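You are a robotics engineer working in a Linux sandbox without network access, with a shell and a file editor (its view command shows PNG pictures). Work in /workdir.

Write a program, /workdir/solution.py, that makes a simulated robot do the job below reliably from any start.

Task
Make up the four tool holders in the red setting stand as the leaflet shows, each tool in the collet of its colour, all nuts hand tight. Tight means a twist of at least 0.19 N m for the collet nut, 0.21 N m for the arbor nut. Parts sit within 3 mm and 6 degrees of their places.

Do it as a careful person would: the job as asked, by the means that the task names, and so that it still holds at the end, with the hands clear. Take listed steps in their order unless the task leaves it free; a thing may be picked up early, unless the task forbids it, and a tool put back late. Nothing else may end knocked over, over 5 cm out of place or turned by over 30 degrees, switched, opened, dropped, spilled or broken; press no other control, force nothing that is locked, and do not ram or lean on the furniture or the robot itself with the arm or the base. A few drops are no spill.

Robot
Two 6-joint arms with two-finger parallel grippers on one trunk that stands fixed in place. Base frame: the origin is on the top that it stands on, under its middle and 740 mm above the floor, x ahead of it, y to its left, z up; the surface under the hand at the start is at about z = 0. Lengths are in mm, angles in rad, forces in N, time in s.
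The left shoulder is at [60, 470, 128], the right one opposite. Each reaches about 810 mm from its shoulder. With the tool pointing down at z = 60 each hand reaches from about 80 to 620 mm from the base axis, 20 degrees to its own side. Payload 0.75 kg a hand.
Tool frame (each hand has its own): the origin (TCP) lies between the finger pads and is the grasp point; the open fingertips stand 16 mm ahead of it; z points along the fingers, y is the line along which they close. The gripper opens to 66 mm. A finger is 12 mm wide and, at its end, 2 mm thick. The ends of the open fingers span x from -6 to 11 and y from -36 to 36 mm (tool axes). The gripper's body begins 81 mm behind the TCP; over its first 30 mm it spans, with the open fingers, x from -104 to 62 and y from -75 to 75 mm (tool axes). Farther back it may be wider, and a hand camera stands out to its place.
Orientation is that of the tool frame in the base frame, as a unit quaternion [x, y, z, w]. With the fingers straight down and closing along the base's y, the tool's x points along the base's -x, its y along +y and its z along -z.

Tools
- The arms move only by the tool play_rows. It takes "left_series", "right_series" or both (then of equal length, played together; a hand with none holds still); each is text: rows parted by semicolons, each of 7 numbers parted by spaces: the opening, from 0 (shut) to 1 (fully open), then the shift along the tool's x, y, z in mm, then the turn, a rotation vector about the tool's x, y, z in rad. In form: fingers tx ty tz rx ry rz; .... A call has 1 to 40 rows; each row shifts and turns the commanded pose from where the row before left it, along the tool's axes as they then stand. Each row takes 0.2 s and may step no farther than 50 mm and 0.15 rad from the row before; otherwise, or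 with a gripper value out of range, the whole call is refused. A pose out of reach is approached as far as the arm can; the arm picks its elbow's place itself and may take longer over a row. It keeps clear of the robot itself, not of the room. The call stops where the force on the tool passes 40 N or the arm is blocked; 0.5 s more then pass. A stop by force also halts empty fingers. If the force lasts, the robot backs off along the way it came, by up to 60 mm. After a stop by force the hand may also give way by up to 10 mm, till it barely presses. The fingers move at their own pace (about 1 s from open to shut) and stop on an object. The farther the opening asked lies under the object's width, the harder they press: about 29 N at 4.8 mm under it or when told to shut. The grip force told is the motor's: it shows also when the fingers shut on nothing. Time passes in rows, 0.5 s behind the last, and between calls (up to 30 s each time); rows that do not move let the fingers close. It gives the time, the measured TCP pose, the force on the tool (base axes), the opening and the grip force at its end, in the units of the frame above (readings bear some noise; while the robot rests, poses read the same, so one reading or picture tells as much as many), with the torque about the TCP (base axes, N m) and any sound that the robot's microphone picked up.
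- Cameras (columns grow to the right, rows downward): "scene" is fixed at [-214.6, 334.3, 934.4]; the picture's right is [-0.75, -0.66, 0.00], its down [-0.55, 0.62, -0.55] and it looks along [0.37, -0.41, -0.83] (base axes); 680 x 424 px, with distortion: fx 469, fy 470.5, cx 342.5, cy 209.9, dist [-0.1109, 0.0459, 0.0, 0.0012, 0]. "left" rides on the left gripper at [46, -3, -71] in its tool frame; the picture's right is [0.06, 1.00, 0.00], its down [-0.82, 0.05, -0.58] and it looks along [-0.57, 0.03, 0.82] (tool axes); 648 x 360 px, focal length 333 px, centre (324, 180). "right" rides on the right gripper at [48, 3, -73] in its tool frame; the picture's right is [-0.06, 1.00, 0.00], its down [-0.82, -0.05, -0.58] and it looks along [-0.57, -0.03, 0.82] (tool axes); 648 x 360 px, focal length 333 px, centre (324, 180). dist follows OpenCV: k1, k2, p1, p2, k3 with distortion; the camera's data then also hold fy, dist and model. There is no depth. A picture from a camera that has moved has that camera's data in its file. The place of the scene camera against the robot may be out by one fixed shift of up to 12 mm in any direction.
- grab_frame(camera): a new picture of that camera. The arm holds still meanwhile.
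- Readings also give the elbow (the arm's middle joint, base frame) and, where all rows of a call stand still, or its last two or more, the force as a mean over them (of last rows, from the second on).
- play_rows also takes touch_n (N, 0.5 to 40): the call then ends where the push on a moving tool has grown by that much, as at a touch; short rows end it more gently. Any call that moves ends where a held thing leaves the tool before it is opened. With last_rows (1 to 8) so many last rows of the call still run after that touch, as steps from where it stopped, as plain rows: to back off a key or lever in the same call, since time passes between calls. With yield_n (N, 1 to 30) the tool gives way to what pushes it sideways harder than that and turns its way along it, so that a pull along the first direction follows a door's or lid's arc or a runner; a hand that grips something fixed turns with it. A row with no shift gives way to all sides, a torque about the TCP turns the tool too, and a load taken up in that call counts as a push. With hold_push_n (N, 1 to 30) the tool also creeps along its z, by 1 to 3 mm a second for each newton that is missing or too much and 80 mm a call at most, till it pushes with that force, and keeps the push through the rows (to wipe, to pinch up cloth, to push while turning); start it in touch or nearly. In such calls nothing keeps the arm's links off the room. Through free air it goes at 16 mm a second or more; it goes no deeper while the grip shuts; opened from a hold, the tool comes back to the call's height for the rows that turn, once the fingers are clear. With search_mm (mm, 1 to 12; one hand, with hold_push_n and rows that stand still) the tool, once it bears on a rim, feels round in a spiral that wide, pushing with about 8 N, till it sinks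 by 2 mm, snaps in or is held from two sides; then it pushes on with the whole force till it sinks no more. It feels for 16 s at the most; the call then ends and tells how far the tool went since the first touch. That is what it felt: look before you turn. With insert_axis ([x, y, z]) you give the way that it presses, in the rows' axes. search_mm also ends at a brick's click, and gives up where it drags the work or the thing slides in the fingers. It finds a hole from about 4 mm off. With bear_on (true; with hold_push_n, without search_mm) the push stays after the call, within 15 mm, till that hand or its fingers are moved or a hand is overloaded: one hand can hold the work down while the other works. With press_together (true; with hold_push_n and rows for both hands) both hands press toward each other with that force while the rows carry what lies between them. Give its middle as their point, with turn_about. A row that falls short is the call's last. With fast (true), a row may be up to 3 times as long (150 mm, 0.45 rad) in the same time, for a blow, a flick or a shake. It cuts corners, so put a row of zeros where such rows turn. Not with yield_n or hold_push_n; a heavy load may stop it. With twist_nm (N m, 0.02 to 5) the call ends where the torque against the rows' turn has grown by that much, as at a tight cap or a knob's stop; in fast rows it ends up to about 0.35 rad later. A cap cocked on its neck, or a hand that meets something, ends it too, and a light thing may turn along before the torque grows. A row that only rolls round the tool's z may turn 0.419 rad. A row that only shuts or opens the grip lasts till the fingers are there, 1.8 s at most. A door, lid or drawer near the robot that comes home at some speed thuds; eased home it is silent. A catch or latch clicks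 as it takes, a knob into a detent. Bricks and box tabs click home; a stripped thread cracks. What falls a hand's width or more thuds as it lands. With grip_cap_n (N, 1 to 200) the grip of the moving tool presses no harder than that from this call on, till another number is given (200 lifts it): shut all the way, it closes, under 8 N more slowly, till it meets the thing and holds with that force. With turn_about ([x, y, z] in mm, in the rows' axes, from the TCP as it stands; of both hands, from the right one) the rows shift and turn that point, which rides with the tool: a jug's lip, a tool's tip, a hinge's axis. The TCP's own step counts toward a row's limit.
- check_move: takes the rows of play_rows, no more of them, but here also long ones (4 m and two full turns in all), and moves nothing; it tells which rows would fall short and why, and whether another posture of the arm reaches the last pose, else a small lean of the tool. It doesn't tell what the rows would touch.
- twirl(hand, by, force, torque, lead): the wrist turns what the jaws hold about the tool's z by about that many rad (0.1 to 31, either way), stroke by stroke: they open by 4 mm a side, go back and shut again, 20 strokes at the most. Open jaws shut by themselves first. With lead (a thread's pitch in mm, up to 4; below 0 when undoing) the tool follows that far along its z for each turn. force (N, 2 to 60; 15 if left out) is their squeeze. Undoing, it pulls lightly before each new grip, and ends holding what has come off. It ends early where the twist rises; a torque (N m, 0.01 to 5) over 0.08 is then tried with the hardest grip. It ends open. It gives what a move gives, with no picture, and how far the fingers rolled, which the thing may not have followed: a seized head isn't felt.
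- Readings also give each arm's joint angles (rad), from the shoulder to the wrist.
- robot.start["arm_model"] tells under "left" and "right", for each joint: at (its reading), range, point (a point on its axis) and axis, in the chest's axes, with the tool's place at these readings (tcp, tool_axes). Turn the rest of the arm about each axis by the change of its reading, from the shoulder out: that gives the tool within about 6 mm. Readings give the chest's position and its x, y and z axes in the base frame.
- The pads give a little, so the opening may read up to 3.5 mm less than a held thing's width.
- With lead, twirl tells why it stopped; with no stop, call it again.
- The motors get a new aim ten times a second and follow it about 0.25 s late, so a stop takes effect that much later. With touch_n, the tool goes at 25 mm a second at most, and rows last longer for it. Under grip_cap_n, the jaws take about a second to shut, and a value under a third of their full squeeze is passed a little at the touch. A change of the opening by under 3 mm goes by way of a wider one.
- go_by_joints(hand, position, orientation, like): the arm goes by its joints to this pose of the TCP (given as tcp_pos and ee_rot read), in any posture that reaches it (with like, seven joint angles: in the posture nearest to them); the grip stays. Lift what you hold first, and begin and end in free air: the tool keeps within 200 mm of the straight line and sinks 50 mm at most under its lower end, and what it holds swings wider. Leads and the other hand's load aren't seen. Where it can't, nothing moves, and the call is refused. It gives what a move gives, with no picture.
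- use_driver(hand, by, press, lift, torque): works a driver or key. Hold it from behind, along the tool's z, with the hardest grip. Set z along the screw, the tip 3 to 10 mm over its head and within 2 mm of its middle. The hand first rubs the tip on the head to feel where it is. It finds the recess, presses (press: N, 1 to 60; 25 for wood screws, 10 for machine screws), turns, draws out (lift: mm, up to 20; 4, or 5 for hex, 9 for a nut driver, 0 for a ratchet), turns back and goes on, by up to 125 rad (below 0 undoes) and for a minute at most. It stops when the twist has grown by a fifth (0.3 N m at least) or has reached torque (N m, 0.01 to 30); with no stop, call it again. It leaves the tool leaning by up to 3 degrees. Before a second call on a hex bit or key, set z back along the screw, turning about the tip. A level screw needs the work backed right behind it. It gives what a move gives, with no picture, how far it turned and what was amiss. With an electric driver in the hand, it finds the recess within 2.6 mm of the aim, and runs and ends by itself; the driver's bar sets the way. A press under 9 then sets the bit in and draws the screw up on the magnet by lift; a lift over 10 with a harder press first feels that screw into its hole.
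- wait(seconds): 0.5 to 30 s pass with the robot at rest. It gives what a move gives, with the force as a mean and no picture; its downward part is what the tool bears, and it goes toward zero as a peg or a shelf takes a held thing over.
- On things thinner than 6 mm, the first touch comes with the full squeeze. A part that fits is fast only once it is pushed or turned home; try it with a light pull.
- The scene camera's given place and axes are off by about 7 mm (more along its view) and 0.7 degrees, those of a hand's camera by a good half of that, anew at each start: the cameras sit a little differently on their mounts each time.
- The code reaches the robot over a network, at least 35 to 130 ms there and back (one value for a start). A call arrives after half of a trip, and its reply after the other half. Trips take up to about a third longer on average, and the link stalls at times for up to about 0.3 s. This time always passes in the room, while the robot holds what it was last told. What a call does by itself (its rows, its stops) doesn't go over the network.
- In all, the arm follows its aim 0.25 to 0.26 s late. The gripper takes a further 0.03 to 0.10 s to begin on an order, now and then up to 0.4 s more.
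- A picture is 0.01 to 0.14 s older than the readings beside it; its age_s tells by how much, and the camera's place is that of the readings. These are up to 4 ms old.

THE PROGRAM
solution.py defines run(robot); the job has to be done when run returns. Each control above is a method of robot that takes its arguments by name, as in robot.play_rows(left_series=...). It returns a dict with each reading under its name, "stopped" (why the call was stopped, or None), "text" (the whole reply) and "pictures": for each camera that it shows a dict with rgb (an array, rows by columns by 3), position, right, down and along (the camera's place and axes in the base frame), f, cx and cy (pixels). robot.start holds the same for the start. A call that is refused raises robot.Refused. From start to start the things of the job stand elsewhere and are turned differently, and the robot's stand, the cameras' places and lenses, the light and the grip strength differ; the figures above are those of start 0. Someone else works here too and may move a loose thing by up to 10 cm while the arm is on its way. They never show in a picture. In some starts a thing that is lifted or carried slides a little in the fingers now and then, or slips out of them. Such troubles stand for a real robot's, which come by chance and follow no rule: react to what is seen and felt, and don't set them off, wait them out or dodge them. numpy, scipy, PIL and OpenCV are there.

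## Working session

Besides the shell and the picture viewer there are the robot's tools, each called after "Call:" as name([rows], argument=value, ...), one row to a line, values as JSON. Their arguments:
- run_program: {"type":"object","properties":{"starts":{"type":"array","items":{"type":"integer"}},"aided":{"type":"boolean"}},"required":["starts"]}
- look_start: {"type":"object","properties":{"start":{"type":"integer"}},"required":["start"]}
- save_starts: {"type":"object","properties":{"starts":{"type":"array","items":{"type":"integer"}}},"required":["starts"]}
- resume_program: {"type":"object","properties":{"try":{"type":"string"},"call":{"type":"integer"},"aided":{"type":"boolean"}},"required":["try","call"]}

Start 0 reads:
t: 0.0
left_tcp_pos: [323.6, 142.4, 248.2]
left_ee_rot: [0.003, 1.0, 0.009, -0.007]
left_wrist_force: [-0.7, -0.2, 0.4]
left_ft_torque: [-0.04, 0.03, -0.01]
left_finger_gap: 66.0
left_finger_force: 0.0
left_joint angles: [0.894, 0.236, 0.0, 1.194, 0.0, 1.733, 0.887]
left_elbow: [142.4, 367.6, 407.9]
right_tcp_pos: [309.9, -168.5, 249.1]
right_ee_rot: [-0.003, 1.0, -0.008, -0.007]
right_wrist_force: [-1.0, 0.0, 0.0]
right_ft_torque: [-0.02, 0.01, -0.01]
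right_finger_gap: 65.9
right_finger_force: 0.1
right_joint angles: [0.878, 0.129, 0.0, 1.339, 0.002, 1.695, 0.871]
right_elbow: [126.0, -391.9, 416.2]
chest position: [-0.0, -0.0, 127.8]
chest axes: [[1.0, -0.0002, 0.0], [0.0002, 1.0, 0.0], [0.0, 0.0, 1.0]]
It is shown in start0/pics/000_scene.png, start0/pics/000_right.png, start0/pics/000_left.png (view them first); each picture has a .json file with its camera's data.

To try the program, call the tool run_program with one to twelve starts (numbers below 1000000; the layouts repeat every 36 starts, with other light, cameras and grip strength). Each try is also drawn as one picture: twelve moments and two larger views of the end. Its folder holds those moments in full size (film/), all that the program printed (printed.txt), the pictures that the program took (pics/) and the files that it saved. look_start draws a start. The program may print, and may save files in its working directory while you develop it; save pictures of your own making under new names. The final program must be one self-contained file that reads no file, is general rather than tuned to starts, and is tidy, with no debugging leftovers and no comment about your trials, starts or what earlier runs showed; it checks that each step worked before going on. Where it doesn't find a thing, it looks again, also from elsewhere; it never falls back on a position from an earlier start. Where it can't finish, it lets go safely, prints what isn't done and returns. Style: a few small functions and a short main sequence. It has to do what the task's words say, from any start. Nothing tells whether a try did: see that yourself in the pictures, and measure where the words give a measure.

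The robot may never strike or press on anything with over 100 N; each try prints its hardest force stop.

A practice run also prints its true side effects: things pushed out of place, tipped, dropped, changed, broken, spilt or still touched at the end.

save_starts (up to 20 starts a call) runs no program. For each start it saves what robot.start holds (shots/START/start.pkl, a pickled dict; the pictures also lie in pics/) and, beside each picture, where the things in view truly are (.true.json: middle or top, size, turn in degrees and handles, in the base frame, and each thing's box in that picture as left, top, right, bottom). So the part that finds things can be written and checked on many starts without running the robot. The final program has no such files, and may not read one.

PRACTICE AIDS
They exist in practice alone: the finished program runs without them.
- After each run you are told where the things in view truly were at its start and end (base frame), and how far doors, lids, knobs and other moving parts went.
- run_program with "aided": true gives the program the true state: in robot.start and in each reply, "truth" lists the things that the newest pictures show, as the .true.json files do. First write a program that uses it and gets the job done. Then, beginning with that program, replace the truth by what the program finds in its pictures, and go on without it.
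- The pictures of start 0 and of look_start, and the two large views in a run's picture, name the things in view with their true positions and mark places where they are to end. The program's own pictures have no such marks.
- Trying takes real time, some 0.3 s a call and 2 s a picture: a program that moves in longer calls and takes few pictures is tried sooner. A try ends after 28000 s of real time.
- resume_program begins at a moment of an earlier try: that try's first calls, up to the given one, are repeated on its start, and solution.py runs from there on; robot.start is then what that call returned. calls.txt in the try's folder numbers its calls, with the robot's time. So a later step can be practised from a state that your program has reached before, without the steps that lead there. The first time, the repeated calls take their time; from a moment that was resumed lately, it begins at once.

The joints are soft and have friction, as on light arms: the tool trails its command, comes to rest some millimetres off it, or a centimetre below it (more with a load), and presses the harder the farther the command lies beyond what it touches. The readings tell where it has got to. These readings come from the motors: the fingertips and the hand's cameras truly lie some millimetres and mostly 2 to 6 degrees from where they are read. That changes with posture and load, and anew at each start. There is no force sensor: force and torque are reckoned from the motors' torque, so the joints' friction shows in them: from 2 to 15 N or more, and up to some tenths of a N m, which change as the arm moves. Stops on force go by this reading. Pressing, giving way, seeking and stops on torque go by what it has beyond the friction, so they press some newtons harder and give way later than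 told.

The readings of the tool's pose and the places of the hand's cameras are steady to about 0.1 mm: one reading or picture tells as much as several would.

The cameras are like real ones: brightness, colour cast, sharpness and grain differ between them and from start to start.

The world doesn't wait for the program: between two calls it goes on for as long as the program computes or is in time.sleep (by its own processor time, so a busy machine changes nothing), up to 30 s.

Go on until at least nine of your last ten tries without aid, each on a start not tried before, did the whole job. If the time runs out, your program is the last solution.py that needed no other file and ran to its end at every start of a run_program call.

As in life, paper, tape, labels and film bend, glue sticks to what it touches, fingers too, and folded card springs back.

```bash
cd /workdir; ls -laR . | head -50; for f in start0/pics/*.json; do echo $f; cat $f; echo; done; nproc; free -g; python3 -c "import cv2, scipy, numpy; print(cv2.__version__, scipy.__version__, numpy.__version__)"; python3 --version
```

```text
.:
total 16
drwxr-xr-x  4 agent agent 4096 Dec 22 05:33 .
drwxr-xr-x 22 root  root  4096 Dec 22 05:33 ..
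drwxr-xr-x  2 agent agent 4096 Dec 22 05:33 pics
drwxr-xr-x  3 agent agent 4096 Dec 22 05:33 start0

./pics:
total 8
drwxr-xr-x 2 agent agent 4096 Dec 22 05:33 .
drwxr-xr-x 4 agent agent 4096 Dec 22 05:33 ..

./start0:
total 12
drwxr-xr-x 3 agent agent 4096 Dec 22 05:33 .
drwxr-xr-x 4 agent agent 4096 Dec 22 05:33 ..
drwxr-xr-x 2 agent agent 4096 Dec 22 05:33 pics

./start0/pics:
total 1024
drwxr-xr-x 2 agent agent   4096 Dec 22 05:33 .
drwxr-xr-x 3 agent agent   4096 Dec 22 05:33 ..
-rw-r--r-- 1 agent agent    193 Jan  1  1970 000_left.json
-rw-r--r-- 1 agent agent 278605 Jan  1  1970 000_left.png
-rw-r--r-- 1 agent agent    197 Jan  1  1970 000_right.json
-rw-r--r-- 1 agent agent 333667 Jan  1  1970 000_right.png
-rw-r--r-- 1 agent agent    271 Jan  1  1970 000_scene.json
-rw-r--r-- 1 agent agent 408380 Jan  1  1970 000_scene.png
start0/pics/000_left.json
{"position": [277.7, 137.7, 320.2], "right": [-0.054, 0.9984, 0.0164], "down": [0.8242, 0.0353, 0.5653], "along": [0.5637, 0.044, -0.8247], "f": 332.6, "cx": 324.0, "cy": 180.0, "age_s": 0.099}
start0/pics/000_right.json
{"position": [264.1, -164.7, 323.3], "right": [0.0544, 0.9984, -0.0168], "down": [0.8243, -0.0354, 0.565], "along": [0.5635, -0.0446, -0.8249], "f": 332.6, "cx": 324.0, "cy": 180.0, "age_s": 0.101}
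start0/pics/000_scene.json
{"position": [-214.6, 334.3, 934.4], "right": [-0.7471, -0.6647, 0.0], "down": [-0.5539, 0.6226, -0.5528], "along": [0.3675, -0.413, -0.8333], "f": 469.0, "cx": 342.5, "cy": 209.9, "fy": 470.5, "dist": [-0.1109, 0.0459, 0.0, 0.0012, 0], "model": "radial", "age_s": 0.072}
2
               total        used        free      shared  buff/cache   available
Mem:               3           0           3           0           0           3
Swap:              0           0           0
4.12.0 1.16.1 2.3.5
Python 3.13.15
```

View /workdir/start0/pics/000_scene.png

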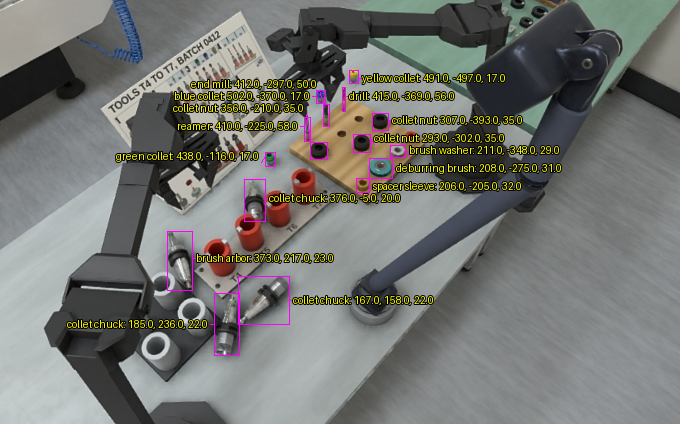

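View /workdir/start0/pics/000_right.png

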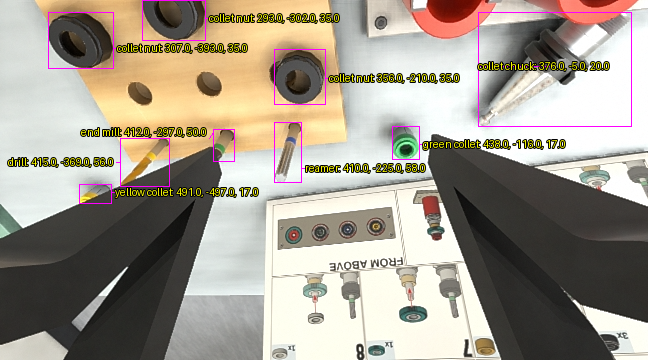

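View /workdir/start0/pics/000_left.png

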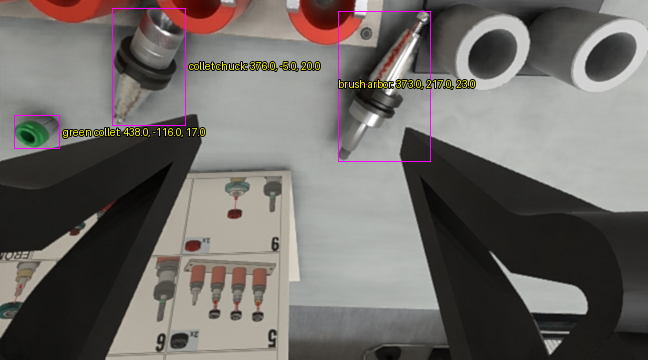

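Call:
save_starts(starts=[0,1,2,3,4,5,6,7,8,9,10,11,12,13,14,15,16,17,18,19])

```text
shots/0: start.pkl, pics/000_scene.true.json, pics/000_right.true.json, pics/000_left.true.json
shots/1: start.pkl, pics/000_scene.true.json, pics/000_right.true.json, pics/000_left.true.json
shots/2: start.pkl, pics/000_scene.true.json, pics/000_right.true.json, pics/000_left.true.json
shots/3: start.pkl, pics/000_scene.true.json, pics/000_right.true.json, pics/000_left.true.json
shots/4: start.pkl, pics/000_scene.true.json, pics/000_right.true.json, pics/000_left.true.json
shots/5: start.pkl, pics/000_scene.true.json, pics/000_right.true.json, pics/000_left.true.json
shots/6: start.pkl, pics/000_scene.true.json, pics/000_right.true.json, pics/000_left.true.json
shots/7: start.pkl, pics/000_scene.true.json, pics/000_right.true.json, pics/000_left.true.json
shots/8: start.pkl, pics/000_scene.true.json, pics/000_right.true.json, pics/000_left.true.json
shots/9: start.pkl, pics/000_scene.true.json, pics/000_right.true.json, pics/000_left.true.json
shots/10: start.pkl, pics/000_scene.true.json, pics/000_right.true.json, pics/000_left.true.json
shots/11: start.pkl, pics/000_scene.true.json, pics/000_right.true.json, pics/000_left.true.json
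shots/12: start.pkl, pics/000_scene.true.json, pics/000_right.true.json, pics/000_left.true.json
shots/13: start.pkl, pics/000_scene.true.json, pics/000_right.true.json, pics/000_left.true.json
shots/14: start.pkl, pics/000_scene.true.json, pics/000_right.true.json, pics/000_left.true.json
shots/15: start.pkl, pics/000_scene.true.json, pics/000_right.true.json, pics/000_left.true.json
shots/16: start.pkl, pics/000_scene.true.json, pics/000_right.true.json, pics/000_left.true.json
shots/17: start.pkl, pics/000_scene.true.json, pics/000_right.true.json, pics/000_left.true.json
shots/18: start.pkl, pics/000_scene.true.json, pics/000_right.true.json, pics/000_left.true.json
shots/19: start.pkl, pics/000_scene.true.json, pics/000_right.true.json, pics/000_left.true.json
```

Call:
look_start(start=1)

```text
t: 0.0
left_tcp_pos: [286.1, 36.9, 247.3]
left_ee_rot: [0.003, 1.0, 0.011, -0.005]
left_wrist_force: [-0.8, 0.3, 0.6]
left_ft_torque: [-0.01, -0.01, -0.01]
left_finger_gap: 66.0
left_finger_force: 0.1
left_joint angles: [1.089, 0.555, 0.0, 0.691, 0.0, 1.918, 1.082]
left_elbow: [160.4, 283.3, 350.0]
right_tcp_pos: [275.3, -222.8, 332.0]
right_ee_rot: [-0.002, 1.0, -0.007, -0.006]
right_wrist_force: [0.1, 1.1, 0.3]
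right_ft_torque: [-0.04, 0.01, -0.01]
right_finger_gap: 65.9
right_finger_force: 0.1
right_joint angles: [0.853, -0.033, 0.0, 1.258, 0.002, 1.936, 0.85]
right_elbow: [90.8, -432.1, 426.6]
chest position: [-0.2, 0.1, 127.9]
chest axes: [[1.0, -0.0002, 0.0], [0.0002, 1.0, 0.0], [0.0, 0.0, 1.0]]
pictures: runs/002_start1/pics/000_scene.png, runs/002_start1/pics/000_right.png, runs/002_start1/pics/000_left.png
```

```bash
cd /workdir; cat shots/0/pics/000_scene.true.json; echo; cat shots/0/pics/000_right.true.json; python3 -c "
import pickle
d=pickle.load(open('shots/0/start.pkl','rb'))
for k,v in d.items():
    if k=='pictures':
        for c,p in v.items(): print(c,{a:(b if a!='rgb' else b.shape) for a,b in p.items()})
    else: print(k,':',v)
"
```

```text
{"time_s": 0.0, "things": [{"name": "collet chuck", "centre": [167.0, 158.0, 22.0], "size": [43.0, 45.0, 126.0], "yaw": -90.0, "tilt": 90, "foot_top_z": [0.0, 43.0], "box": [238, 276, 289, 324]}, {"name": "yellow collet", "centre": [491.0, -497.0, 17.0], "size": [25.0, 25.0, 34.0], "yaw": -177.0, "tilt": 0, "foot_top_z": [0.0, 34.0], "box": [349, 70, 358, 83]}, {"name": "drill", "centre": [415.0, -369.0, 56.0], "size": [8.0, 8.0, 95.0], "yaw": -88.0, "tilt": 0, "foot_top_z": [8.0, 103.0], "box": [342, 87, 345, 111]}, {"name": "collet chuck", "centre": [185.0, 236.0, 22.0], "size": [43.0, 45.0, 126.0], "yaw": 129.0, "tilt": 90, "foot_top_z": [0.0, 43.0], "box": [214, 293, 239, 355]}, {"name": "blue collet", "centre": [502.0, -370.0, 17.0], "size": [25.0, 25.0, 34.0], "yaw": 143.0, "tilt": 0, "foot_top_z": [0.0, 34.0], "box": [316, 90, 325, 103]}, {"name": "reamer", "centre": [410.0, -225.0, 58.0], "size": [10.0, 10.0, 100.0], "yaw": -88.0, "tilt": 0, "foot_top_z": [8.0, 108.0], "box": [304, 117, 310, 141]}, {"name": "collet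 chuck", "centre": [376.0, -5.0, 20.0], "size": [43.0, 45.0, 126.0], "yaw": 145.0, "tilt": 81, "foot_top_z": [-11.0, 51.0], "box": [244, 179, 265, 221]}, {"name": "green collet", "centre": [438.0, -116.0, 17.0], "size": [25.0, 25.0, 34.0], "yaw": -142.0, "tilt": 0, "foot_top_z": [0.0, 34.0], "box": [265, 152, 275, 166]}, {"name": "end mill", "centre": [412.0, -297.0, 50.0], "size": [12.0, 12.0, 83.0], "yaw": -88.0, "tilt": 0, "foot_top_z": [8.0, 91.0], "box": [323, 104, 329, 126]}, {"name": "brush arbor", "centre": [373.0, 217.0, 23.0], "size": [43.0, 45.0, 154.0], "yaw": -111.0, "tilt": 90, "foot_top_z": [-9.0, 54.0], "box": [167, 231, 192, 290]}, {"name": "spacer sleeve", "centre": [206.0, -205.0, 32.0], "size": [30.0, 30.0, 16.0], "yaw": -88.0, "tilt": 0, "foot_top_z": [24.0, 40.0], "box": [356, 178, 369, 192]}, {"name": "deburring brush", "centre": [208.0, -275.0, 31.0], "size": [56.0, 56.0, 14.0], "yaw": -88.0, "tilt": 0, "foot_top_z": [24.0, 38.0], "box": [369, 158, 392, 178]}, {"name": "brush washer", "centre": [211.0, -348.0, 29.0], "size": [36.0, 36.0, 9.0], "yaw": -88.0, "tilt": 0, "foot_top_z": [24.0, 33.0], "box": [390, 145, 405, 157]}, {"name": "collet nut", "centre": [356.0, -210.0, 35.0], "size": [43.0, 43.0, 22.0], "yaw": 162.0, "tilt": 0, "foot_top_z": [24.0, 46.0], "box": [310, 142, 327, 159]}, {"name": "collet nut", "centre": [293.0, -302.0, 35.0], "size": [43.0, 43.0, 22.0], "yaw": -88.0, "tilt": 0, "foot_top_z": [24.0, 46.0], "box": [353, 134, 370, 152]}, {"name": "collet nut", "centre": [307.0, -393.0, 35.0], "size": [43.0, 43.0, 22.0], "yaw": -164.0, "tilt": 0, "foot_top_z": [24.0, 46.0], "box": [372, 113, 388, 130]}]}
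{"time_s": 0.0, "things": [{"name": "collet chuck", "centre": [167.0, 158.0, 22.0], "size": [43.0, 45.0, 126.0], "yaw": -90.0, "tilt": 90, "foot_top_z": [0.0, 43.0]}, {"name": "yellow collet", "centre": [491.0, -497.0, 17.0], "size": [25.0, 25.0, 34.0], "yaw": -177.0, "tilt": 0, "foot_top_z": [0.0, 34.0], "box": [79, 184, 111, 203]}, {"name": "drill", "centre": [415.0, -369.0, 56.0], "size": [8.0, 8.0, 95.0], "yaw": -88.0, "tilt": 0, "foot_top_z": [8.0, 103.0], "box": [120, 138, 169, 186]}, {"name": "collet chuck", "centre": [185.0, 236.0, 22.0], "size": [43.0, 45.0, 126.0], "yaw": 129.0, "tilt": 90, "foot_top_z": [0.0, 43.0]}, {"name": "blue collet", "centre": [502.0, -370.0, 17.0], "size": [25.0, 25.0, 34.0], "yaw": 143.0, "tilt": 0, "foot_top_z": [0.0, 34.0]}, {"name": "reamer", "centre": [410.0, -225.0, 58.0], "size": [10.0, 10.0, 100.0], "yaw": -88.0, "tilt": 0, "foot_top_z": [8.0, 108.0], "box": [274, 122, 301, 182]}, {"name": "collet chuck", "centre": [376.0, -5.0, 20.0], "size": [43.0, 45.0, 126.0], "yaw": 145.0, "tilt": 81, "foot_top_z": [-11.0, 51.0], "box": [478, 12, 631, 126]}, {"name": "green collet", "centre": [438.0, -116.0, 17.0], "size": [25.0, 25.0, 34.0], "yaw": -142.0, "tilt": 0, "foot_top_z": [0.0, 34.0], "box": [392, 126, 419, 159]}, {"name": "end mill", "centre": [412.0, -297.0, 50.0], "size": [12.0, 12.0, 83.0], "yaw": -88.0, "tilt": 0, "foot_top_z": [8.0, 91.0], "box": [213, 129, 234, 161]}, {"name": "brush arbor", "centre": [373.0, 217.0, 23.0], "size": [43.0, 45.0, 154.0], "yaw": -111.0, "tilt": 90, "foot_top_z": [-9.0, 54.0]}, {"name": "spacer sleeve", "centre": [206.0, -205.0, 32.0], "size": [30.0, 30.0, 16.0], "yaw": -88.0, "tilt": 0, "foot_top_z": [24.0, 40.0]}, {"name": "deburring brush", "centre": [208.0, -275.0, 31.0], "size": [56.0, 56.0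, 14.0], "yaw": -88.0, "tilt": 0, "foot_top_z": [24.0, 38.0]}, {"name": "brush washer", "centre": [211.0, -348.0, 29.0], "size": [36.0, 36.0, 9.0], "yaw": -88.0, "tilt": 0, "foot_top_z": [24.0, 33.0]}, {"name": "collet nut", "centre": [356.0, -210.0, 35.0], "size": [43.0, 43.0, 22.0], "yaw": 162.0, "tilt": 0, "foot_top_z": [24.0, 46.0], "box": [274, 49, 325, 104]}, {"name": "collet nut", "centre": [293.0, -302.0, 35.0], "size": [43.0, 43.0, 22.0], "yaw": -88.0, "tilt": 0, "foot_top_z": [24.0, 46.0], "box": [142, 0, 205, 40]}, {"name": "collet nut", "centre": [307.0, -393.0, 35.0], "size": [43.0, 43.0, 22.0], "yaw": -164.0, "tilt": 0, "foot_top_z": [24.0, 46.0], "box": [48, 12, 113, 68]}]}stopped : None
text : t: 0.0
left_tcp_pos: [323.6, 142.4, 248.2]
left_ee_rot: [0.003, 1.0, 0.009, -0.007]
left_wrist_force: [-0.7, -0.2, 0.4]
left_ft_torque: [-0.04, 0.03, -0.01]
left_finger_gap: 66.0
left_finger_force: 0.0
left_joint angles: [0.894, 0.236, 0.0, 1.194, 0.0, 1.733, 0.887]
left_elbow: [142.4, 367.6, 407.9]
right_tcp_pos: [309.9, -168.5, 249.1]
right_ee_rot: [-0.003, 1.0, -0.008, -0.007]
right_wrist_force: [-1.0, 0.0, 0.0]
right_ft_torque: [-0.02, 0.01, -0.01]
right_finger_gap: 65.9
right_finger_force: 0.1
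right_joint angles: [0.878, 0.129, 0.0, 1.339, 0.002, 1.695, 0.871]
right_elbow: [126.0, -391.9, 416.2]
chest position: [-0.0, -0.0, 127.8]
chest axes: [[1.0, -0.0002, 0.0], [0.0002, 1.0, 0.0], [0.0, 0.0, 1.0]]
t : 0.0
left_tcp_pos : [323.6, 142.4, 248.2]
left_ee_rot : [0.003, 1.0, 0.009, -0.007]
left_wrist_force : [-0.7, -0.2, 0.4]
left_ft_torque : [-0.04, 0.03, -0.01]
left_finger_gap : 66.0
left_finger_force : 0.0
left_joint angles : [0.894, 0.236, 0.0, 1.194, 0.0, 1.733, 0.887]
left_elbow : [142.4, 367.6, 407.9]
right_tcp_pos : [309.9, -168.5, 249.1]
right_ee_rot : [-0.003, 1.0, -0.008, -0.007]
right_wrist_force : [-1.0, 0.0, 0.0]
right_ft_torque : [-0.02, 0.01, -0.01]
right_finger_gap : 65.9
right_finger_force : 0.1
right_joint angles : [0.878, 0.129, 0.0, 1.339, 0.002, 1.695, 0.871]
right_elbow : [126.0, -391.9, 416.2]
chest position : [-0.0, -0.0, 127.8]
chest axes : [[1.0, -0.0002, 0.0], [0.0002, 1.0, 0.0], [0.0, 0.0, 1.0]]
scene {'position': array([-214.6,  334.3,  934.4]), 'right': array([-0.7471, -0.6647,  0.    ]), 'down': array([-0.5539,  0.6226, -0.5528]), 'along': array([ 0.3675, -0.413 , -0.8333]), 'f': 469.0, 'cx': 342.5, 'cy': 209.9, 'fy': 470.5, 'dist': array([-0.1109,  0.0459,  0.    ,  0.0012,  0.    ]), 'model': 'radial', 'age_s': 0.072, 'rgb': (424, 680, 3)}
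right {'position': array([ 264.1, -164.7,  323.3]), 'right': array([ 0.0544,  0.9984, -0.0168]), 'down': array([ 0.8243, -0.0354,  0.565 ]), 'along': array([ 0.5635, -0.0446, -0.8249]), 'f': 332.6, 'cx': 324.0, 'cy': 180.0, 'age_s': 0.101, 'rgb': (360, 648, 3)}
left {'position': array([277.7, 137.7, 320.2]), 'right': array([-0.054 ,  0.9984,  0.0164]), 'down': array([0.8242, 0.0353, 0.5653]), 'along': array([ 0.5637,  0.044 , -0.8247]), 'f': 332.6, 'cx': 324.0, 'cy': 180.0, 'age_s': 0.099, 'rgb': (360, 648, 3)}
arm_model : {'left': {'at': [0.89308, 0.23544, 0.0, 1.1945, 0.00035, 1.73398, 0.8868], 'range': [[-3.05433, 3.05433], [-1.81514, 1.22173], [0.0, 0.0], [0.03491, 3.10669], [-3.05433, 3.05433], [-1.8326, 2.19911], [-3.05433, 3.05433]], 'point': [[60.0, 470.0, -48.0], [60.0, 470.0, 0.0], [60.0, 470.0, 0.0], [140.2, 370.4, 277.9], [264.3, 216.1, 306.0], [326.4, 139.0, 320.0], [324.9, 140.8, 215.3]], 'axis': [[0.0, 0.0, -1.0], [0.779, 0.6271, 0.0], [0.0, 0.0, 0.0], [0.779, 0.6271, 0.0], [-0.6208, 0.7712, -0.1405], [0.779, 0.627, -0.0004], [0.0142, -0.017, 0.9998]], 'slides': [False, False, False, False, False, False, False], 'tcp': [323.7, 142.4, 120.3], 'tool_axes': [[-0.9999, 0.0054, 0.0135], [0.0056, 0.9998, 0.0169], [-0.0134, 0.017, -0.9998]]}, 'right': {'at': [0.8779, 0.12846, 0.0, 1.33937, 0.0014, 1.69454, 0.87162], 'range': [[-3.05433, 3.05433], [-1.81514, 1.22173], [0.0, 0.0], [0.03491, 3.10669], [-3.05433, 3.05433], [-1.8326, 2.19911], [-3.05433, 3.05433]], 'point': [[60.0, -470.0, -48.0], [60.0, -470.0, 0.0], [60.0, -470.0, 0.0], [122.3, -395.0, 289.9], [249.4, -241.9, 310.5], [312.9, -165.4, 320.7], [311.4, -167.0, 216.0]], 'axis': [[0.0, 0.0, 1.0], [-0.7694, 0.6388, 0.0], [0.0, 0.0, 0.0], [-0.7694, 0.6388, 0.0], [0.6354, 0.7653, 0.1027], [-0.7695, 0.6387, 0.0014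], [-0.0144, -0.0152, -0.9998]], 'slides': [False, False, False, False, False, False, False], 'tcp': [310.1, -168.4, 121.0], 'tool_axes': [[-0.9999, -0.0056, 0.0137], [-0.0058, 0.9999, -0.0151], [-0.0136, -0.0152, -0.9998]]}}
```

View /workdir/runs/002_start1/pics/000_scene.png

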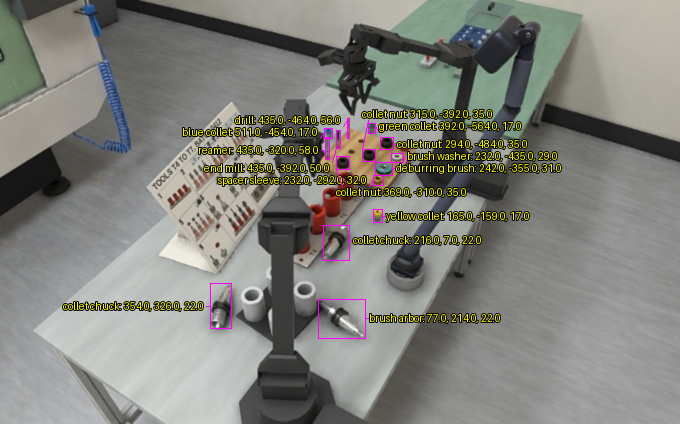

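```bash
cd /workdir; mkdir -p tmp; cat > mont.py <<'E'
import pickle,sys,numpy as np,cv2
def load(s): return pickle.load(open(f'shots/{s}/start.pkl','rb'))
def mont(ims,cols):
    h=max(i.shape[0] for i in ims); w=max(i.shape[1] for i in ims)
    rows=(len(ims)+cols-1)//cols
    M=np.zeros((rows*h,cols*w,3),np.uint8)
    for k,i in enumerate(ims): M[k//cols*h:k//cols*h+i.shape[0],k%cols*w:k%cols*w+i.shape[1]]=i
    return M
if __name__=='__main__':
    cam=sys.argv[1]; ss=[int(a) for a in sys.argv[3:]]
    ims=[]
    for s in ss:
        im=load(s)['pictures'][cam]['rgb'][:,:,::-1].copy()
        cv2.putText(im,str(s),(5,25),0,0.9,(0,0,255),2); ims.append(im)
    cv2.imwrite(sys.argv[2],mont(ims,3))
E
python3 mont.py scene tmp/a.png 0 1 2 3 4 5 6 7 8; python3 mont.py scene tmp/b.png 9 10 11 12 13 14 15 16 17
```

```text
(no output)
```

View /workdir/tmp/a.png

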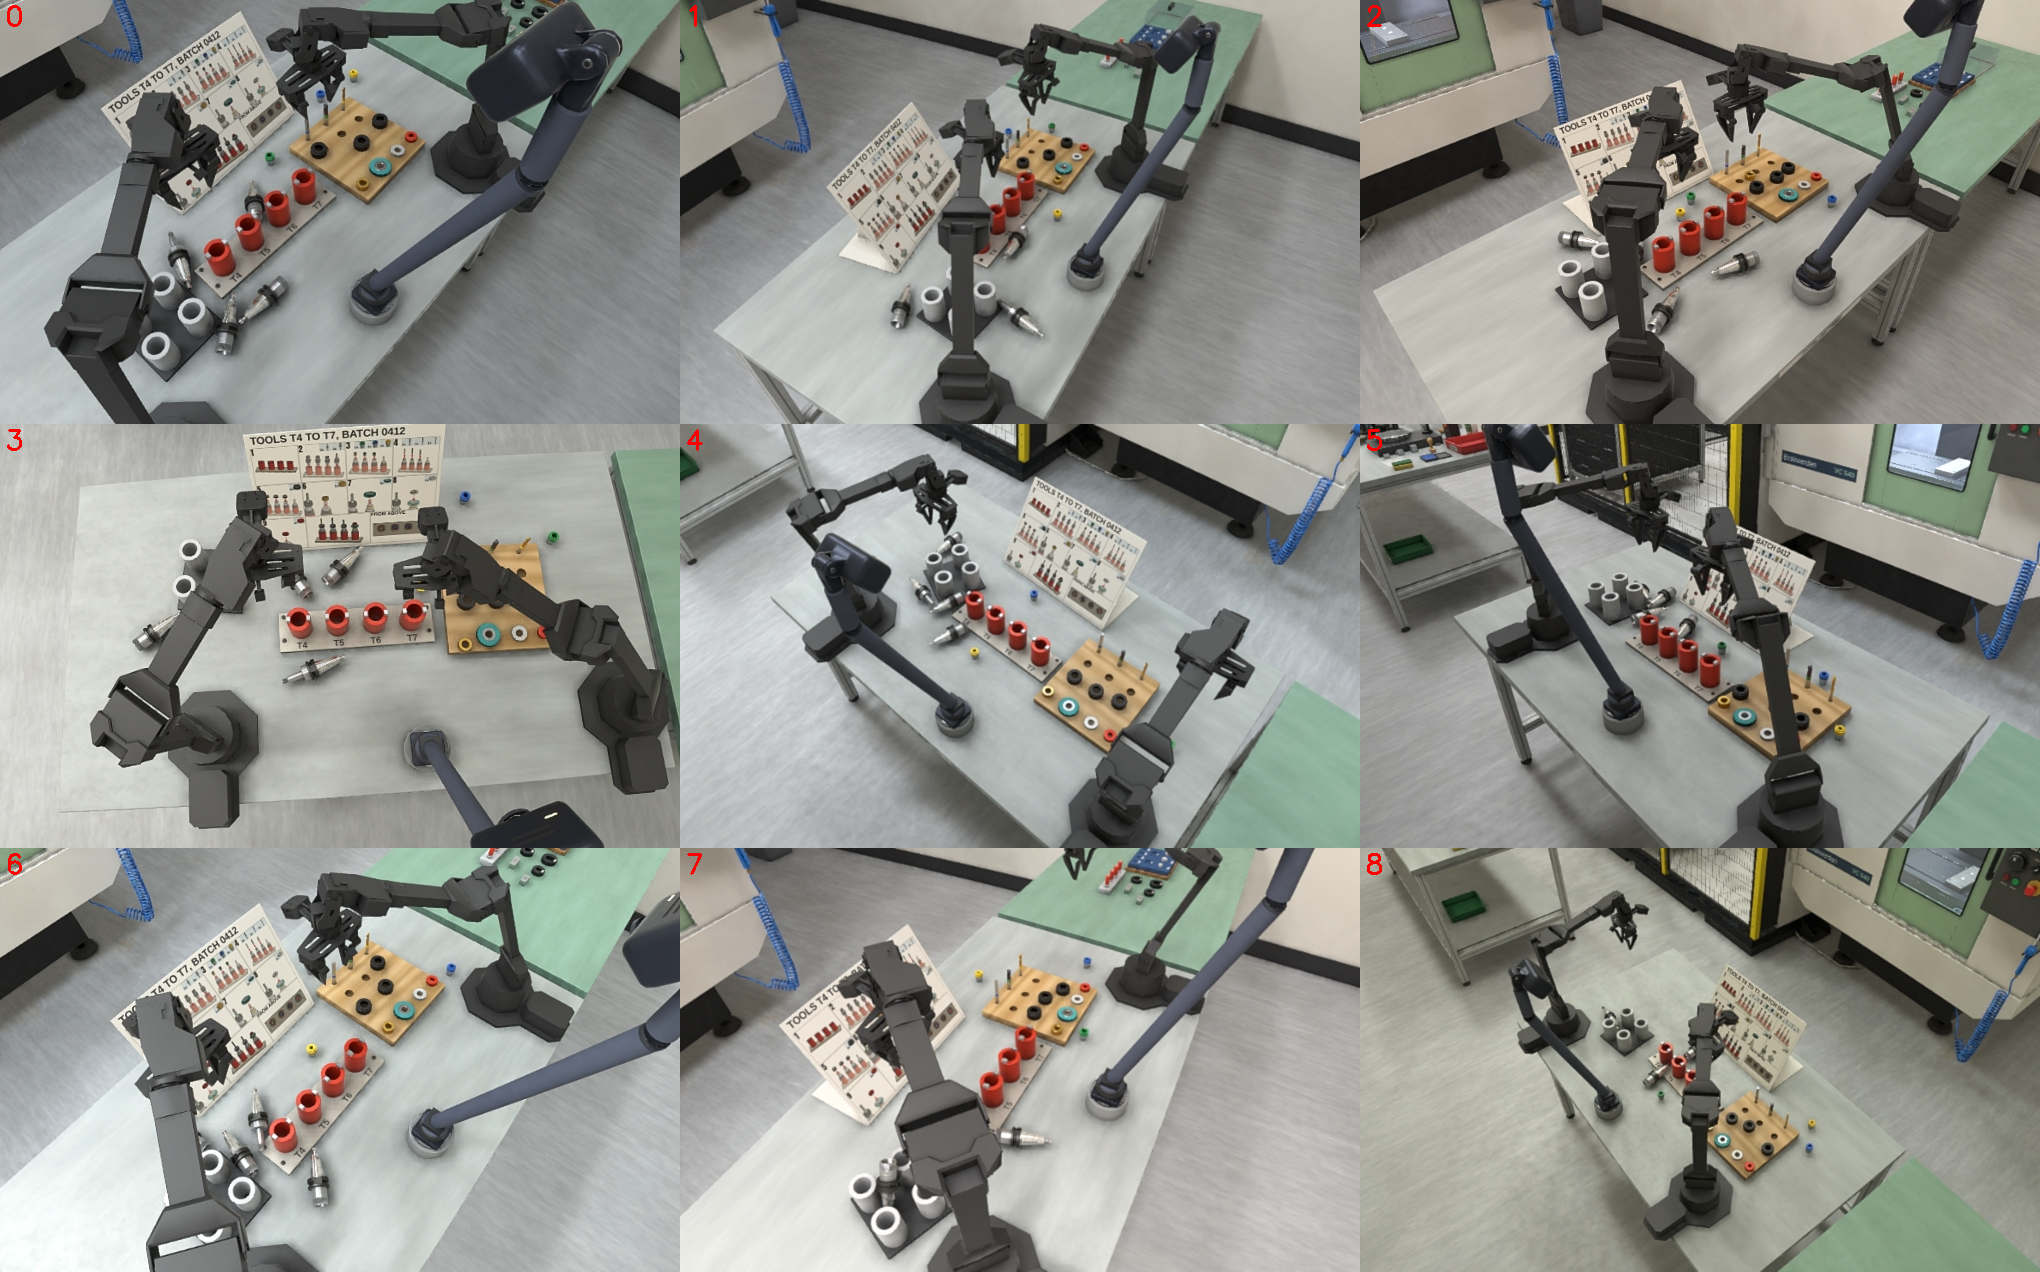

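View /workdir/tmp/b.png

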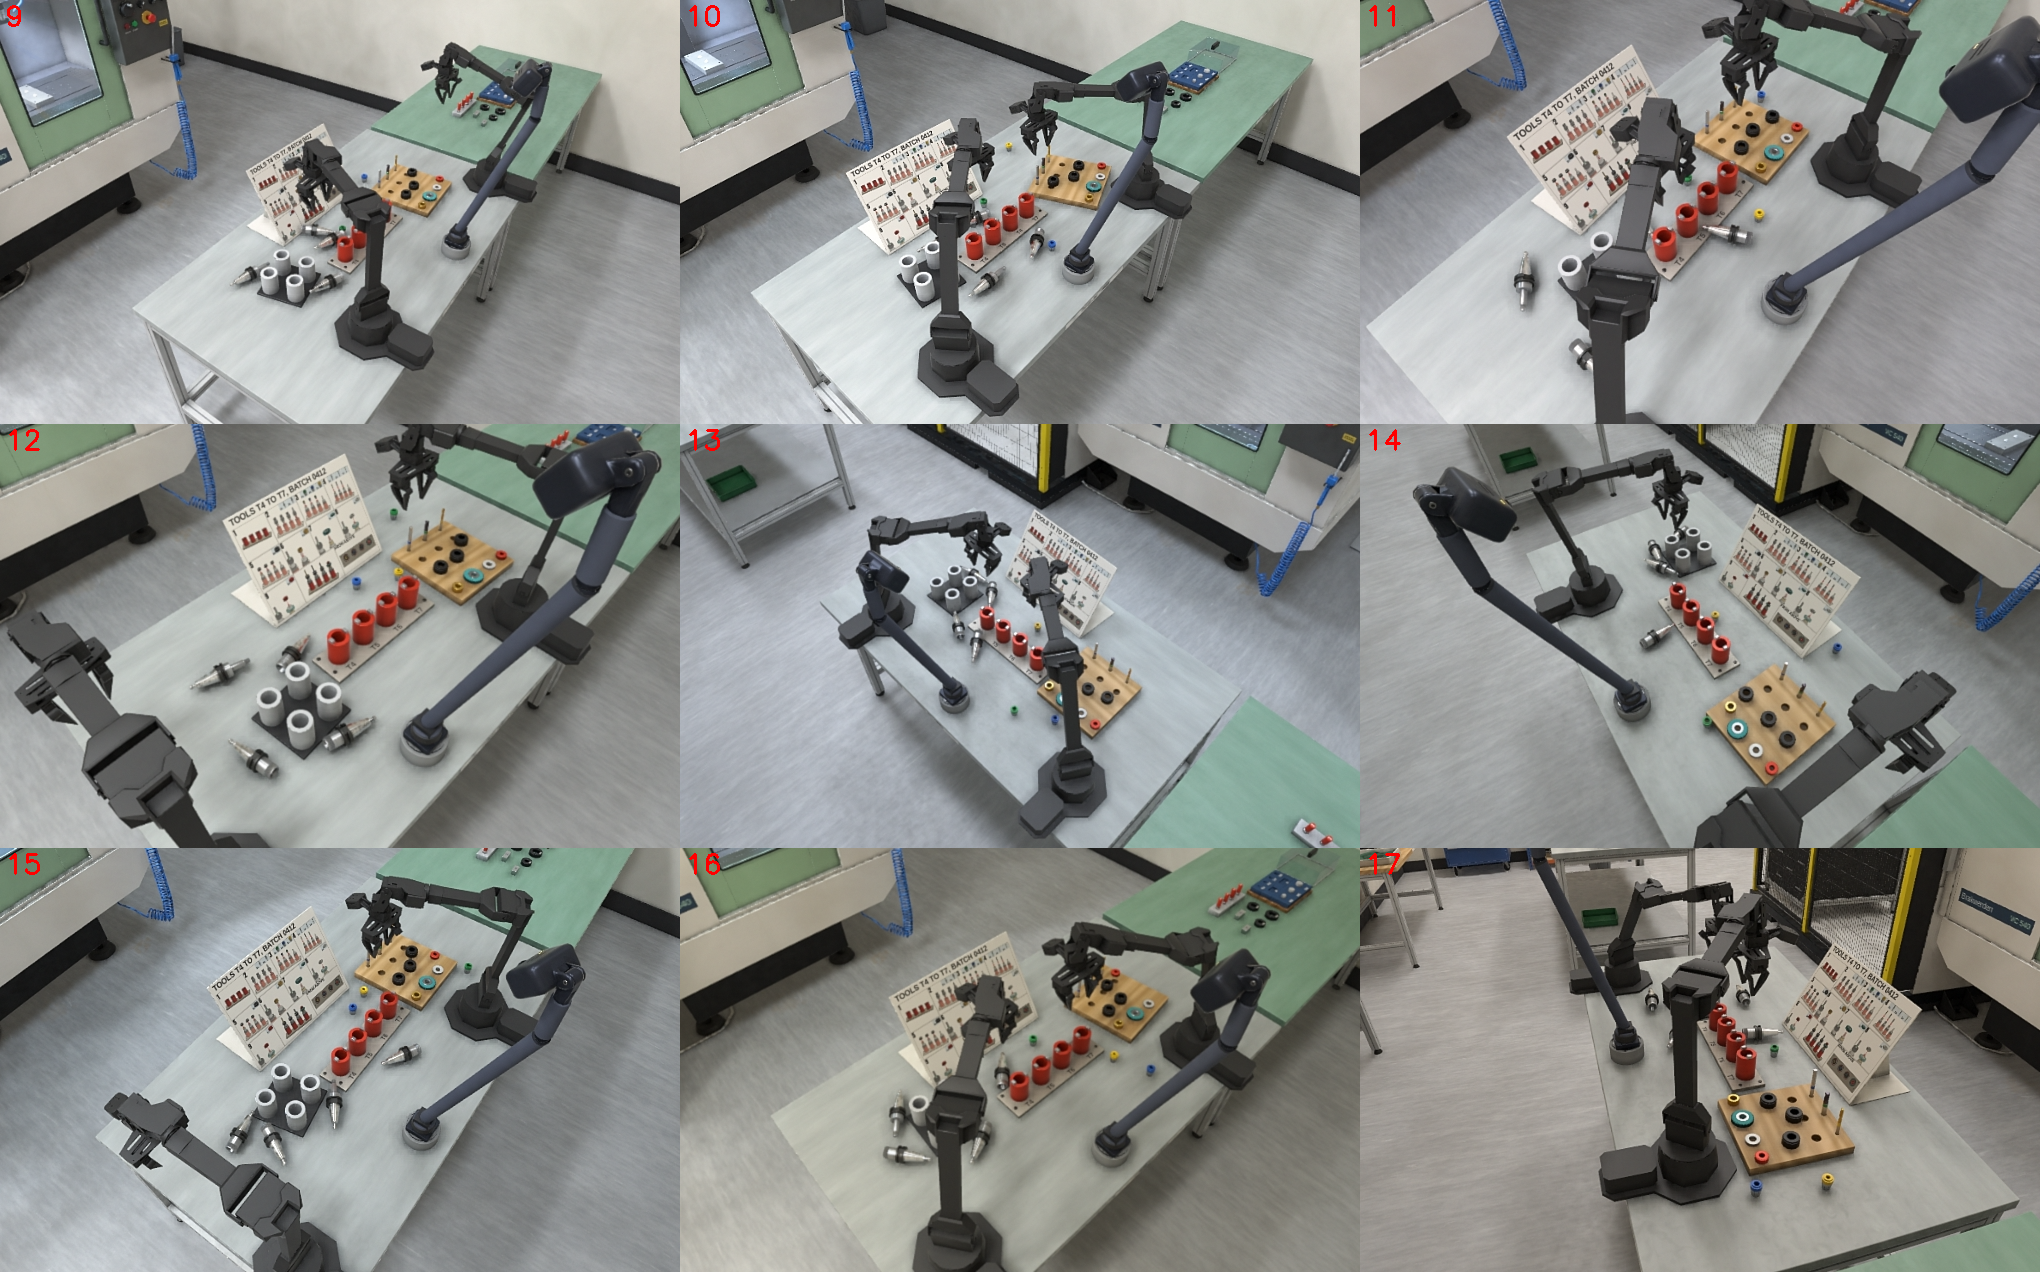

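Call:
save_starts(starts=[20,21,22,23,24,25,26,27,28,29,30,31,32,33,34,35])

```text
shots/20: start.pkl, pics/000_scene.true.json, pics/000_right.true.json, pics/000_left.true.json
shots/21: start.pkl, pics/000_scene.true.json, pics/000_right.true.json, pics/000_left.true.json
shots/22: start.pkl, pics/000_scene.true.json, pics/000_right.true.json, pics/000_left.true.json
shots/23: start.pkl, pics/000_scene.true.json, pics/000_right.true.json, pics/000_left.true.json
shots/24: start.pkl, pics/000_scene.true.json, pics/000_right.true.json, pics/000_left.true.json
shots/25: start.pkl, pics/000_scene.true.json, pics/000_right.true.json, pics/000_left.true.json
shots/26: start.pkl, pics/000_scene.true.json, pics/000_right.true.json, pics/000_left.true.json
shots/27: start.pkl, pics/000_scene.true.json, pics/000_right.true.json, pics/000_left.true.json
shots/28: start.pkl, pics/000_scene.true.json, pics/000_right.true.json, pics/000_left.true.json
shots/29: start.pkl, pics/000_scene.true.json, pics/000_right.true.json, pics/000_left.true.json
shots/30: start.pkl, pics/000_scene.true.json, pics/000_right.true.json, pics/000_left.true.json
shots/31: start.pkl, pics/000_scene.true.json, pics/000_right.true.json, pics/000_left.true.json
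shots/32: start.pkl, pics/000_scene.true.json, pics/000_right.true.json, pics/000_left.true.json
shots/33: start.pkl, pics/000_scene.true.json, pics/000_right.true.json, pics/000_left.true.json
shots/34: start.pkl, pics/000_scene.true.json, pics/000_right.true.json, pics/000_left.true.json
shots/35: start.pkl, pics/000_scene.true.json, pics/000_right.true.json, pics/000_left.true.json
```

```bash
cd /workdir; cat > truths.py <<'E'
import json,pickle
def truth(s):
    T={}
    L=[]
    for c in ['scene','left','right']:
        for t in json.load(open(f'shots/{s}/pics/000_{c}.true.json'))['things']:
            k=(t['name'],tuple(t['centre']))
            if k not in T: T[k]=t
    return list(T.values())
if __name__=='__main__':
    names=set()
    for s in range(36):
        T=truth(s)
        for t in T: names.add(t['name'])
        f=lambda t:'(%d,%d,%d|y%d t%d)'%(*t['centre'],t['yaw'],t['tilt'])
        print(s,len(T),'H',' '.join(f(t) for t in T if t['name']=='collet chuck'),'A',' '.join(f(t) for t in T if t['name']=='brush arbor'))
    print(names)
    for s in range(36):
        T=truth(s)
        f=lambda t:'%s(%d,%d,%d%s)'%(t['name'][0],*t['centre'],'' if t['tilt']==0 else ' t%d'%t['tilt'])
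        print(s,' '.join(f(t) for t in sorted(T,key=lambda t:t['name']) if t['name'].endswith('collet')),'|',' '.join(f(t) for t in sorted(T,key=lambda t:t['name']) if t['name'] in('drill','reamer','end mill','spacer sleeve')), [t['yaw'] for t in T if t['name']=='drill'])
E
python3 truths.py
```

```text
0 16 H (167,158,22|y-90 t90) (185,236,22|y129 t90) (376,-5,20|y145 t81) A (373,217,23|y-111 t90)
1 16 H (354,326,22|y114 t90) (216,7,22|y-85 t90) (403,3,20|y42 t76) A (77,214,22|y165 t90)
2 16 H (500,308,22|y32 t90) (184,298,22|y112 t90) (171,90,22|y73 t90) A (375,237,22|y-54 t90)
3 16 H (423,271,22|y-147 t90) (312,593,23|y34 t90) (441,147,22|y132 t90) A (194,233,22|y-72 t90)
4 16 H (259,296,22|y-13 t90) (439,484,22|y-177 t90) (174,207,22|y-16 t90) A (240,391,22|y79 t90)
5 16 H (349,171,22|y24 t90) (325,308,22|y170 t90) (405,357,23|y-81 t90) A (391,437,22|y-90 t90)
6 16 H (309,292,23|y-106 t88) (429,341,22|y-173 t90) (139,225,22|y136 t90) A (328,208,22|y-39 t90)
7 16 H (308,296,23|y-140 t90) (126,189,22|y23 t90) (295,441,58|y-153 t41) A (331,163,22|y-10 t90)
8 16 H (420,26,22|y-172 t90) (223,13,24|y8 t94) (372,-58,22|y28 t90) A (233,379,22|y-95 t90)
9 16 H (384,229,22|y-100 t90) (445,205,23|y-66 t90) (271,404,22|y-111 t90) A (504,511,22|y76 t90)
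10 16 H (410,52,22|y-110 t90) (418,218,22|y-111 t90) (167,5,22|y117 t90) A (179,221,22|y89 t90)
11 16 H (207,-72,22|y21 t90) (398,32,22|y-15 t90) (241,360,22|y-5 t90) A (507,321,23|y-133 t90)
12 16 H (126,89,22|y76 t90) (231,277,22|y-171 t90) (376,24,23|y-166 t90) A (452,195,22|y78 t90)
13 16 H (192,109,21|y38 t83) (214,234,22|y-121 t90) (399,250,22|y41 t90) A (427,381,22|y-82 t90)
14 16 H (172,172,22|y-172 t90) (347,524,22|y80 t90) (460,566,22|y20 t90) A (324,443,22|y117 t90)
15 16 H (396,278,22|y101 t90) (295,259,22|y-26 t90) (173,-175,22|y-119 t90) A (240,67,22|y127 t90)
16 16 H (246,248,22|y-60 t90) (344,410,22|y38 t90) (391,38,22|y138 t90) A (474,353,22|y-40 t90)
17 16 H (131,285,22|y-98 t90) (437,231,22|y-96 t90) (416,-24,22|y168 t90) A (162,41,22|y55 t90)
18 16 H (169,302,22|y-70 t90) (384,259,22|y-80 t90) (209,-32,22|y4 t91) A (167,125,22|y-117 t90)
19 16 H (121,257,22|y-47 t90) (404,386,22|y-92 t90) (142,-13,22|y142 t90) A (409,267,22|y122 t90)
20 16 H (191,170,23|y-14 t94) (252,406,22|y-81 t90) (94,176,22|y-50 t90) A (348,121,22|y-157 t90)
21 16 H (380,17,22|y21 t90) (243,427,23|y-107 t93) (315,237,22|y9 t90) A (398,444,22|y-1 t90)
22 16 H (216,455,22|y9 t90) (300,261,22|y-161 t90) (395,64,22|y-45 t90) A (390,464,22|y-4 t90)
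23 16 H (401,-15,22|y-12 t90) (202,411,22|y-84 t90) (153,142,22|y-67 t90) A (373,87,22|y166 t92)
24 16 H (284,138,23|y-77 t90) (314,376,22|y141 t90) (442,137,22|y102 t90) A (149,194,22|y-31 t90)
25 16 H (447,191,22|y94 t90) (167,338,22|y63 t90) (365,57,22|y67 t90) A (202,81,23|y-17 t90)
26 16 H (140,319,22|y42 t90) (207,-101,22|y6 t91) (136,135,22|y-61 t90) A (365,121,22|y-167 t90)
27 16 H (46,194,23|y37 t90) (50,113,22|y-67 t90) (374,-37,22|y-57 t90) A (113,-152,23|y151 t90)
28 16 H (162,57,22|y-96 t90) (337,75,20|y-155 t82) (175,227,22|y106 t90) A (376,184,22|y-99 t90)
29 16 H (387,278,22|y-140 t90) (240,328,73|y-85 t0) (96,330,22|y-161 t90) A (144,237,22|y101 t90)
30 16 H (104,92,23|y13 t90) (207,141,22|y31 t90) (185,46,22|y61 t90) A (173,299,22|y102 t90)
31 16 H (370,443,22|y-158 t90) (382,345,22|y5 t90) (193,157,22|y70 t90) A (445,124,22|y-97 t90)
32 16 H (96,233,23|y163 t90) (396,201,22|y-151 t90) (414,299,22|y-156 t90) A (406,586,22|y116 t90)
33 16 H (286,456,22|y178 t90) (273,347,22|y151 t90) (164,216,20|y-41 t76) A (371,198,22|y33 t90)
34 16 H (436,141,22|y-30 t90) (442,308,22|y126 t90) (167,67,22|y105 t90) A (395,228,22|y172 t90)
35 16 H (369,64,23|y12 t90) (250,582,22|y-176 t90) (432,190,22|y-79 t90) A (384,343,23|y-122 t90)
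{'collet chuck', 'deburring brush', 'yellow collet', 'blue collet', 'end mill', 'reamer', 'brush washer', 'arbor nut', 'collet board', 'spacer sleeve', 'green collet', 'drill', 'brush arbor', 'collet nut'}
0 b(502,-370,17) g(438,-116,17) y(491,-497,17) | d(415,-369,56) e(412,-297,50) r(410,-225,58) s(206,-205,32) [-88.0]
1 b(511,-454,17) g(392,-564,17) y(165,-159,17) | d(435,-464,56) e(435,-392,50) r(435,-320,58) s(232,-292,32) [-90.0]
2 b(156,-295,17) g(442,-17,17) y(408,54,17) | d(453,-317,56) e(453,-245,50) r(453,-173,58) s(389,-206,32) [-90.0]
3 b(598,-166,17) g(476,-368,17) y(371,-28,17) | d(443,-275,56) e(444,-203,50) r(446,-131,58) s(222,-112,32) [-91.0]
4 b(462,116,17) g(303,-473,17) y(182,103,17) | d(423,-308,56) e(421,-236,50) r(419,-164,58) s(216,-140,32) [-89.0]
5 b(467,-250,17) g(366,31,17) y(333,-395,17) | d(403,-317,56) e(403,-245,50) r(403,-173,58) s(200,-145,32) [-90.0]
6 b(212,-454,17) g(526,-211,17) y(348,-6,17) | d(432,-350,56) e(434,-278,50) r(436,-206,58) s(234,-172,32) [-92.0]
7 b(246,-483,17) g(133,-176,17) y(520,-260,17) | d(403,-317,56) e(403,-245,50) r(403,-173,58) s(200,-145,32) [-90.0]
8 b(455,-562,17) g(179,-74,17) y(529,-499,17) | d(443,-453,56) e(439,-381,50) r(434,-309,58) [-86.0]
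9 b(496,-177,17) g(379,153,18 t8) y(422,55,17) | d(413,-292,56) e(410,-220,50) r(406,-148,58) s(202,-130,32) [-87.0]
10 b(125,-26,17) g(444,-36,17) y(607,-352,17) | d(413,-370,56) e(387,-303,50) r(361,-236,58) s(162,-285,32) [-69.0]
11 b(416,-564,17) g(391,-150,17) y(172,-164,17) | e(453,-395,50) r(453,-323,58) s(250,-295,32) []
12 b(438,-254,17) g(578,-572,17) y(380,-363,17) | d(417,-603,56) e(420,-531,50) r(424,-459,58) s(222,-421,32) [-93.0]
13 b(176,-291,17) g(108,-174,17) y(414,15,17) | d(453,-367,56) e(453,-295,50) r(453,-223,58) s(250,-195,32) [-90.0]
14 b(618,-168,17) g(146,-159,17) y(366,140,17) | d(412,-304,56) e(406,-232,50) r(399,-161,58) s(220,-160,32) [-85.0]
15 b(390,-243,17) g(175,-615,17) y(402,-322,17) | d(453,-567,56) e(453,-495,50) r(453,-423,58) s(250,-395,32) [-90.0]
16 b(90,-283,17) g(412,-108,17) y(199,-242,17) | d(468,-492,56) r(448,-350,58) s(270,-346,32) [-82.0]
17 b(179,-585,17) g(413,-120,17) y(333,-611,17) | d(421,-488,56) e(422,-416,50) r(423,-344,58) s(220,-313,32) [-91.0]
18 b(176,-135,17) g(399,-150,17) y(367,-558,17) | d(435,-432,56) e(433,-360,50) r(432,-288,58) s(390,-286,32) [-89.0]
19 b(326,-209,17) g(595,-275,17) y(50,-163,17) | d(426,-434,56) e(418,-363,50) r(411,-291,58) s(206,-284,32) [-84.0]
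20 b(245,-551,17) g(37,-172,17) y(343,-31,17) | d(429,-452,56) e(430,-380,50) r(432,-308,58) s(392,-342,32) [-91.0]
21 b(518,-435,17) y(576,-389,17) | d(453,-367,56) e(453,-295,50) r(453,-223,58) s(250,-195,32) [-90.0]
22 b(552,-170,17) g(531,-422,17) y(373,-468,17) | d(451,-354,56) e(448,-282,50) r(445,-210,58) s(241,-190,32) [-88.0]
23 b(77,-236,17) g(429,49,17) y(191,-486,17) | r(453,-223,58) s(273,-187,32) []
24 g(241,-573,17) y(462,-142,17) | d(453,-467,56) e(453,-395,50) r(453,-323,58) s(250,-295,32) [-90.0]
25 b(522,-216,17) g(143,7,17) y(310,-179,11 t82) | d(457,-394,56) r(443,-251,58) s(342,-336,32) [-84.0]
26 b(299,-721,17) g(162,-333,17) y(389,-240,17) | d(459,-565,56) e(455,-493,50) r(450,-421,58) s(373,-407,32) [-86.0]
27 b(648,-503,17) g(97,-273,17) y(341,-639,17) | d(453,-567,56) e(453,-495,50) r(453,-423,58) s(250,-395,32) [-90.0]
28 y(131,-125,17) | d(449,-490,56) e(448,-418,50) r(447,-346,58) s(244,-321,32) [-89.0]
29 b(370,-558,17) g(400,-56,17) y(383,-179,17) | d(453,-467,56) e(453,-395,50) r(453,-323,58) s(230,-299,32) [-90.0]
30 b(217,-569,17) g(561,-441,17) y(186,-232,17) | e(453,-395,50) r(453,-323,58) s(250,-295,32) []
31 b(500,-489,17) y(536,-159,17) | d(453,-417,56) e(453,-345,50) r(453,-273,58) s(250,-245,32) [-90.0]
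32 b(458,-86,17) g(524,-168,17) y(179,23,17) | d(350,-337,56) e(368,-267,50) r(386,-198,58) s(196,-120,32) [-104.0]
33 b(305,-505,17) g(529,-383,17) y(404,-63,17) | d(418,-360,56) e(418,-288,50) r(418,-216,58) s(215,-188,32) [-90.0]
34 b(68,-347,17) g(140,22,17) y(131,70,17) | d(448,-273,56) e(447,-201,50) r(446,-129,58) s(243,-103,32) [-89.0]
35 b(656,-202,17) g(335,-371,17) y(409,53,17) | d(304,-341,56) e(325,-272,50) r(346,-203,58) s(160,-117,32) [-107.0]
```

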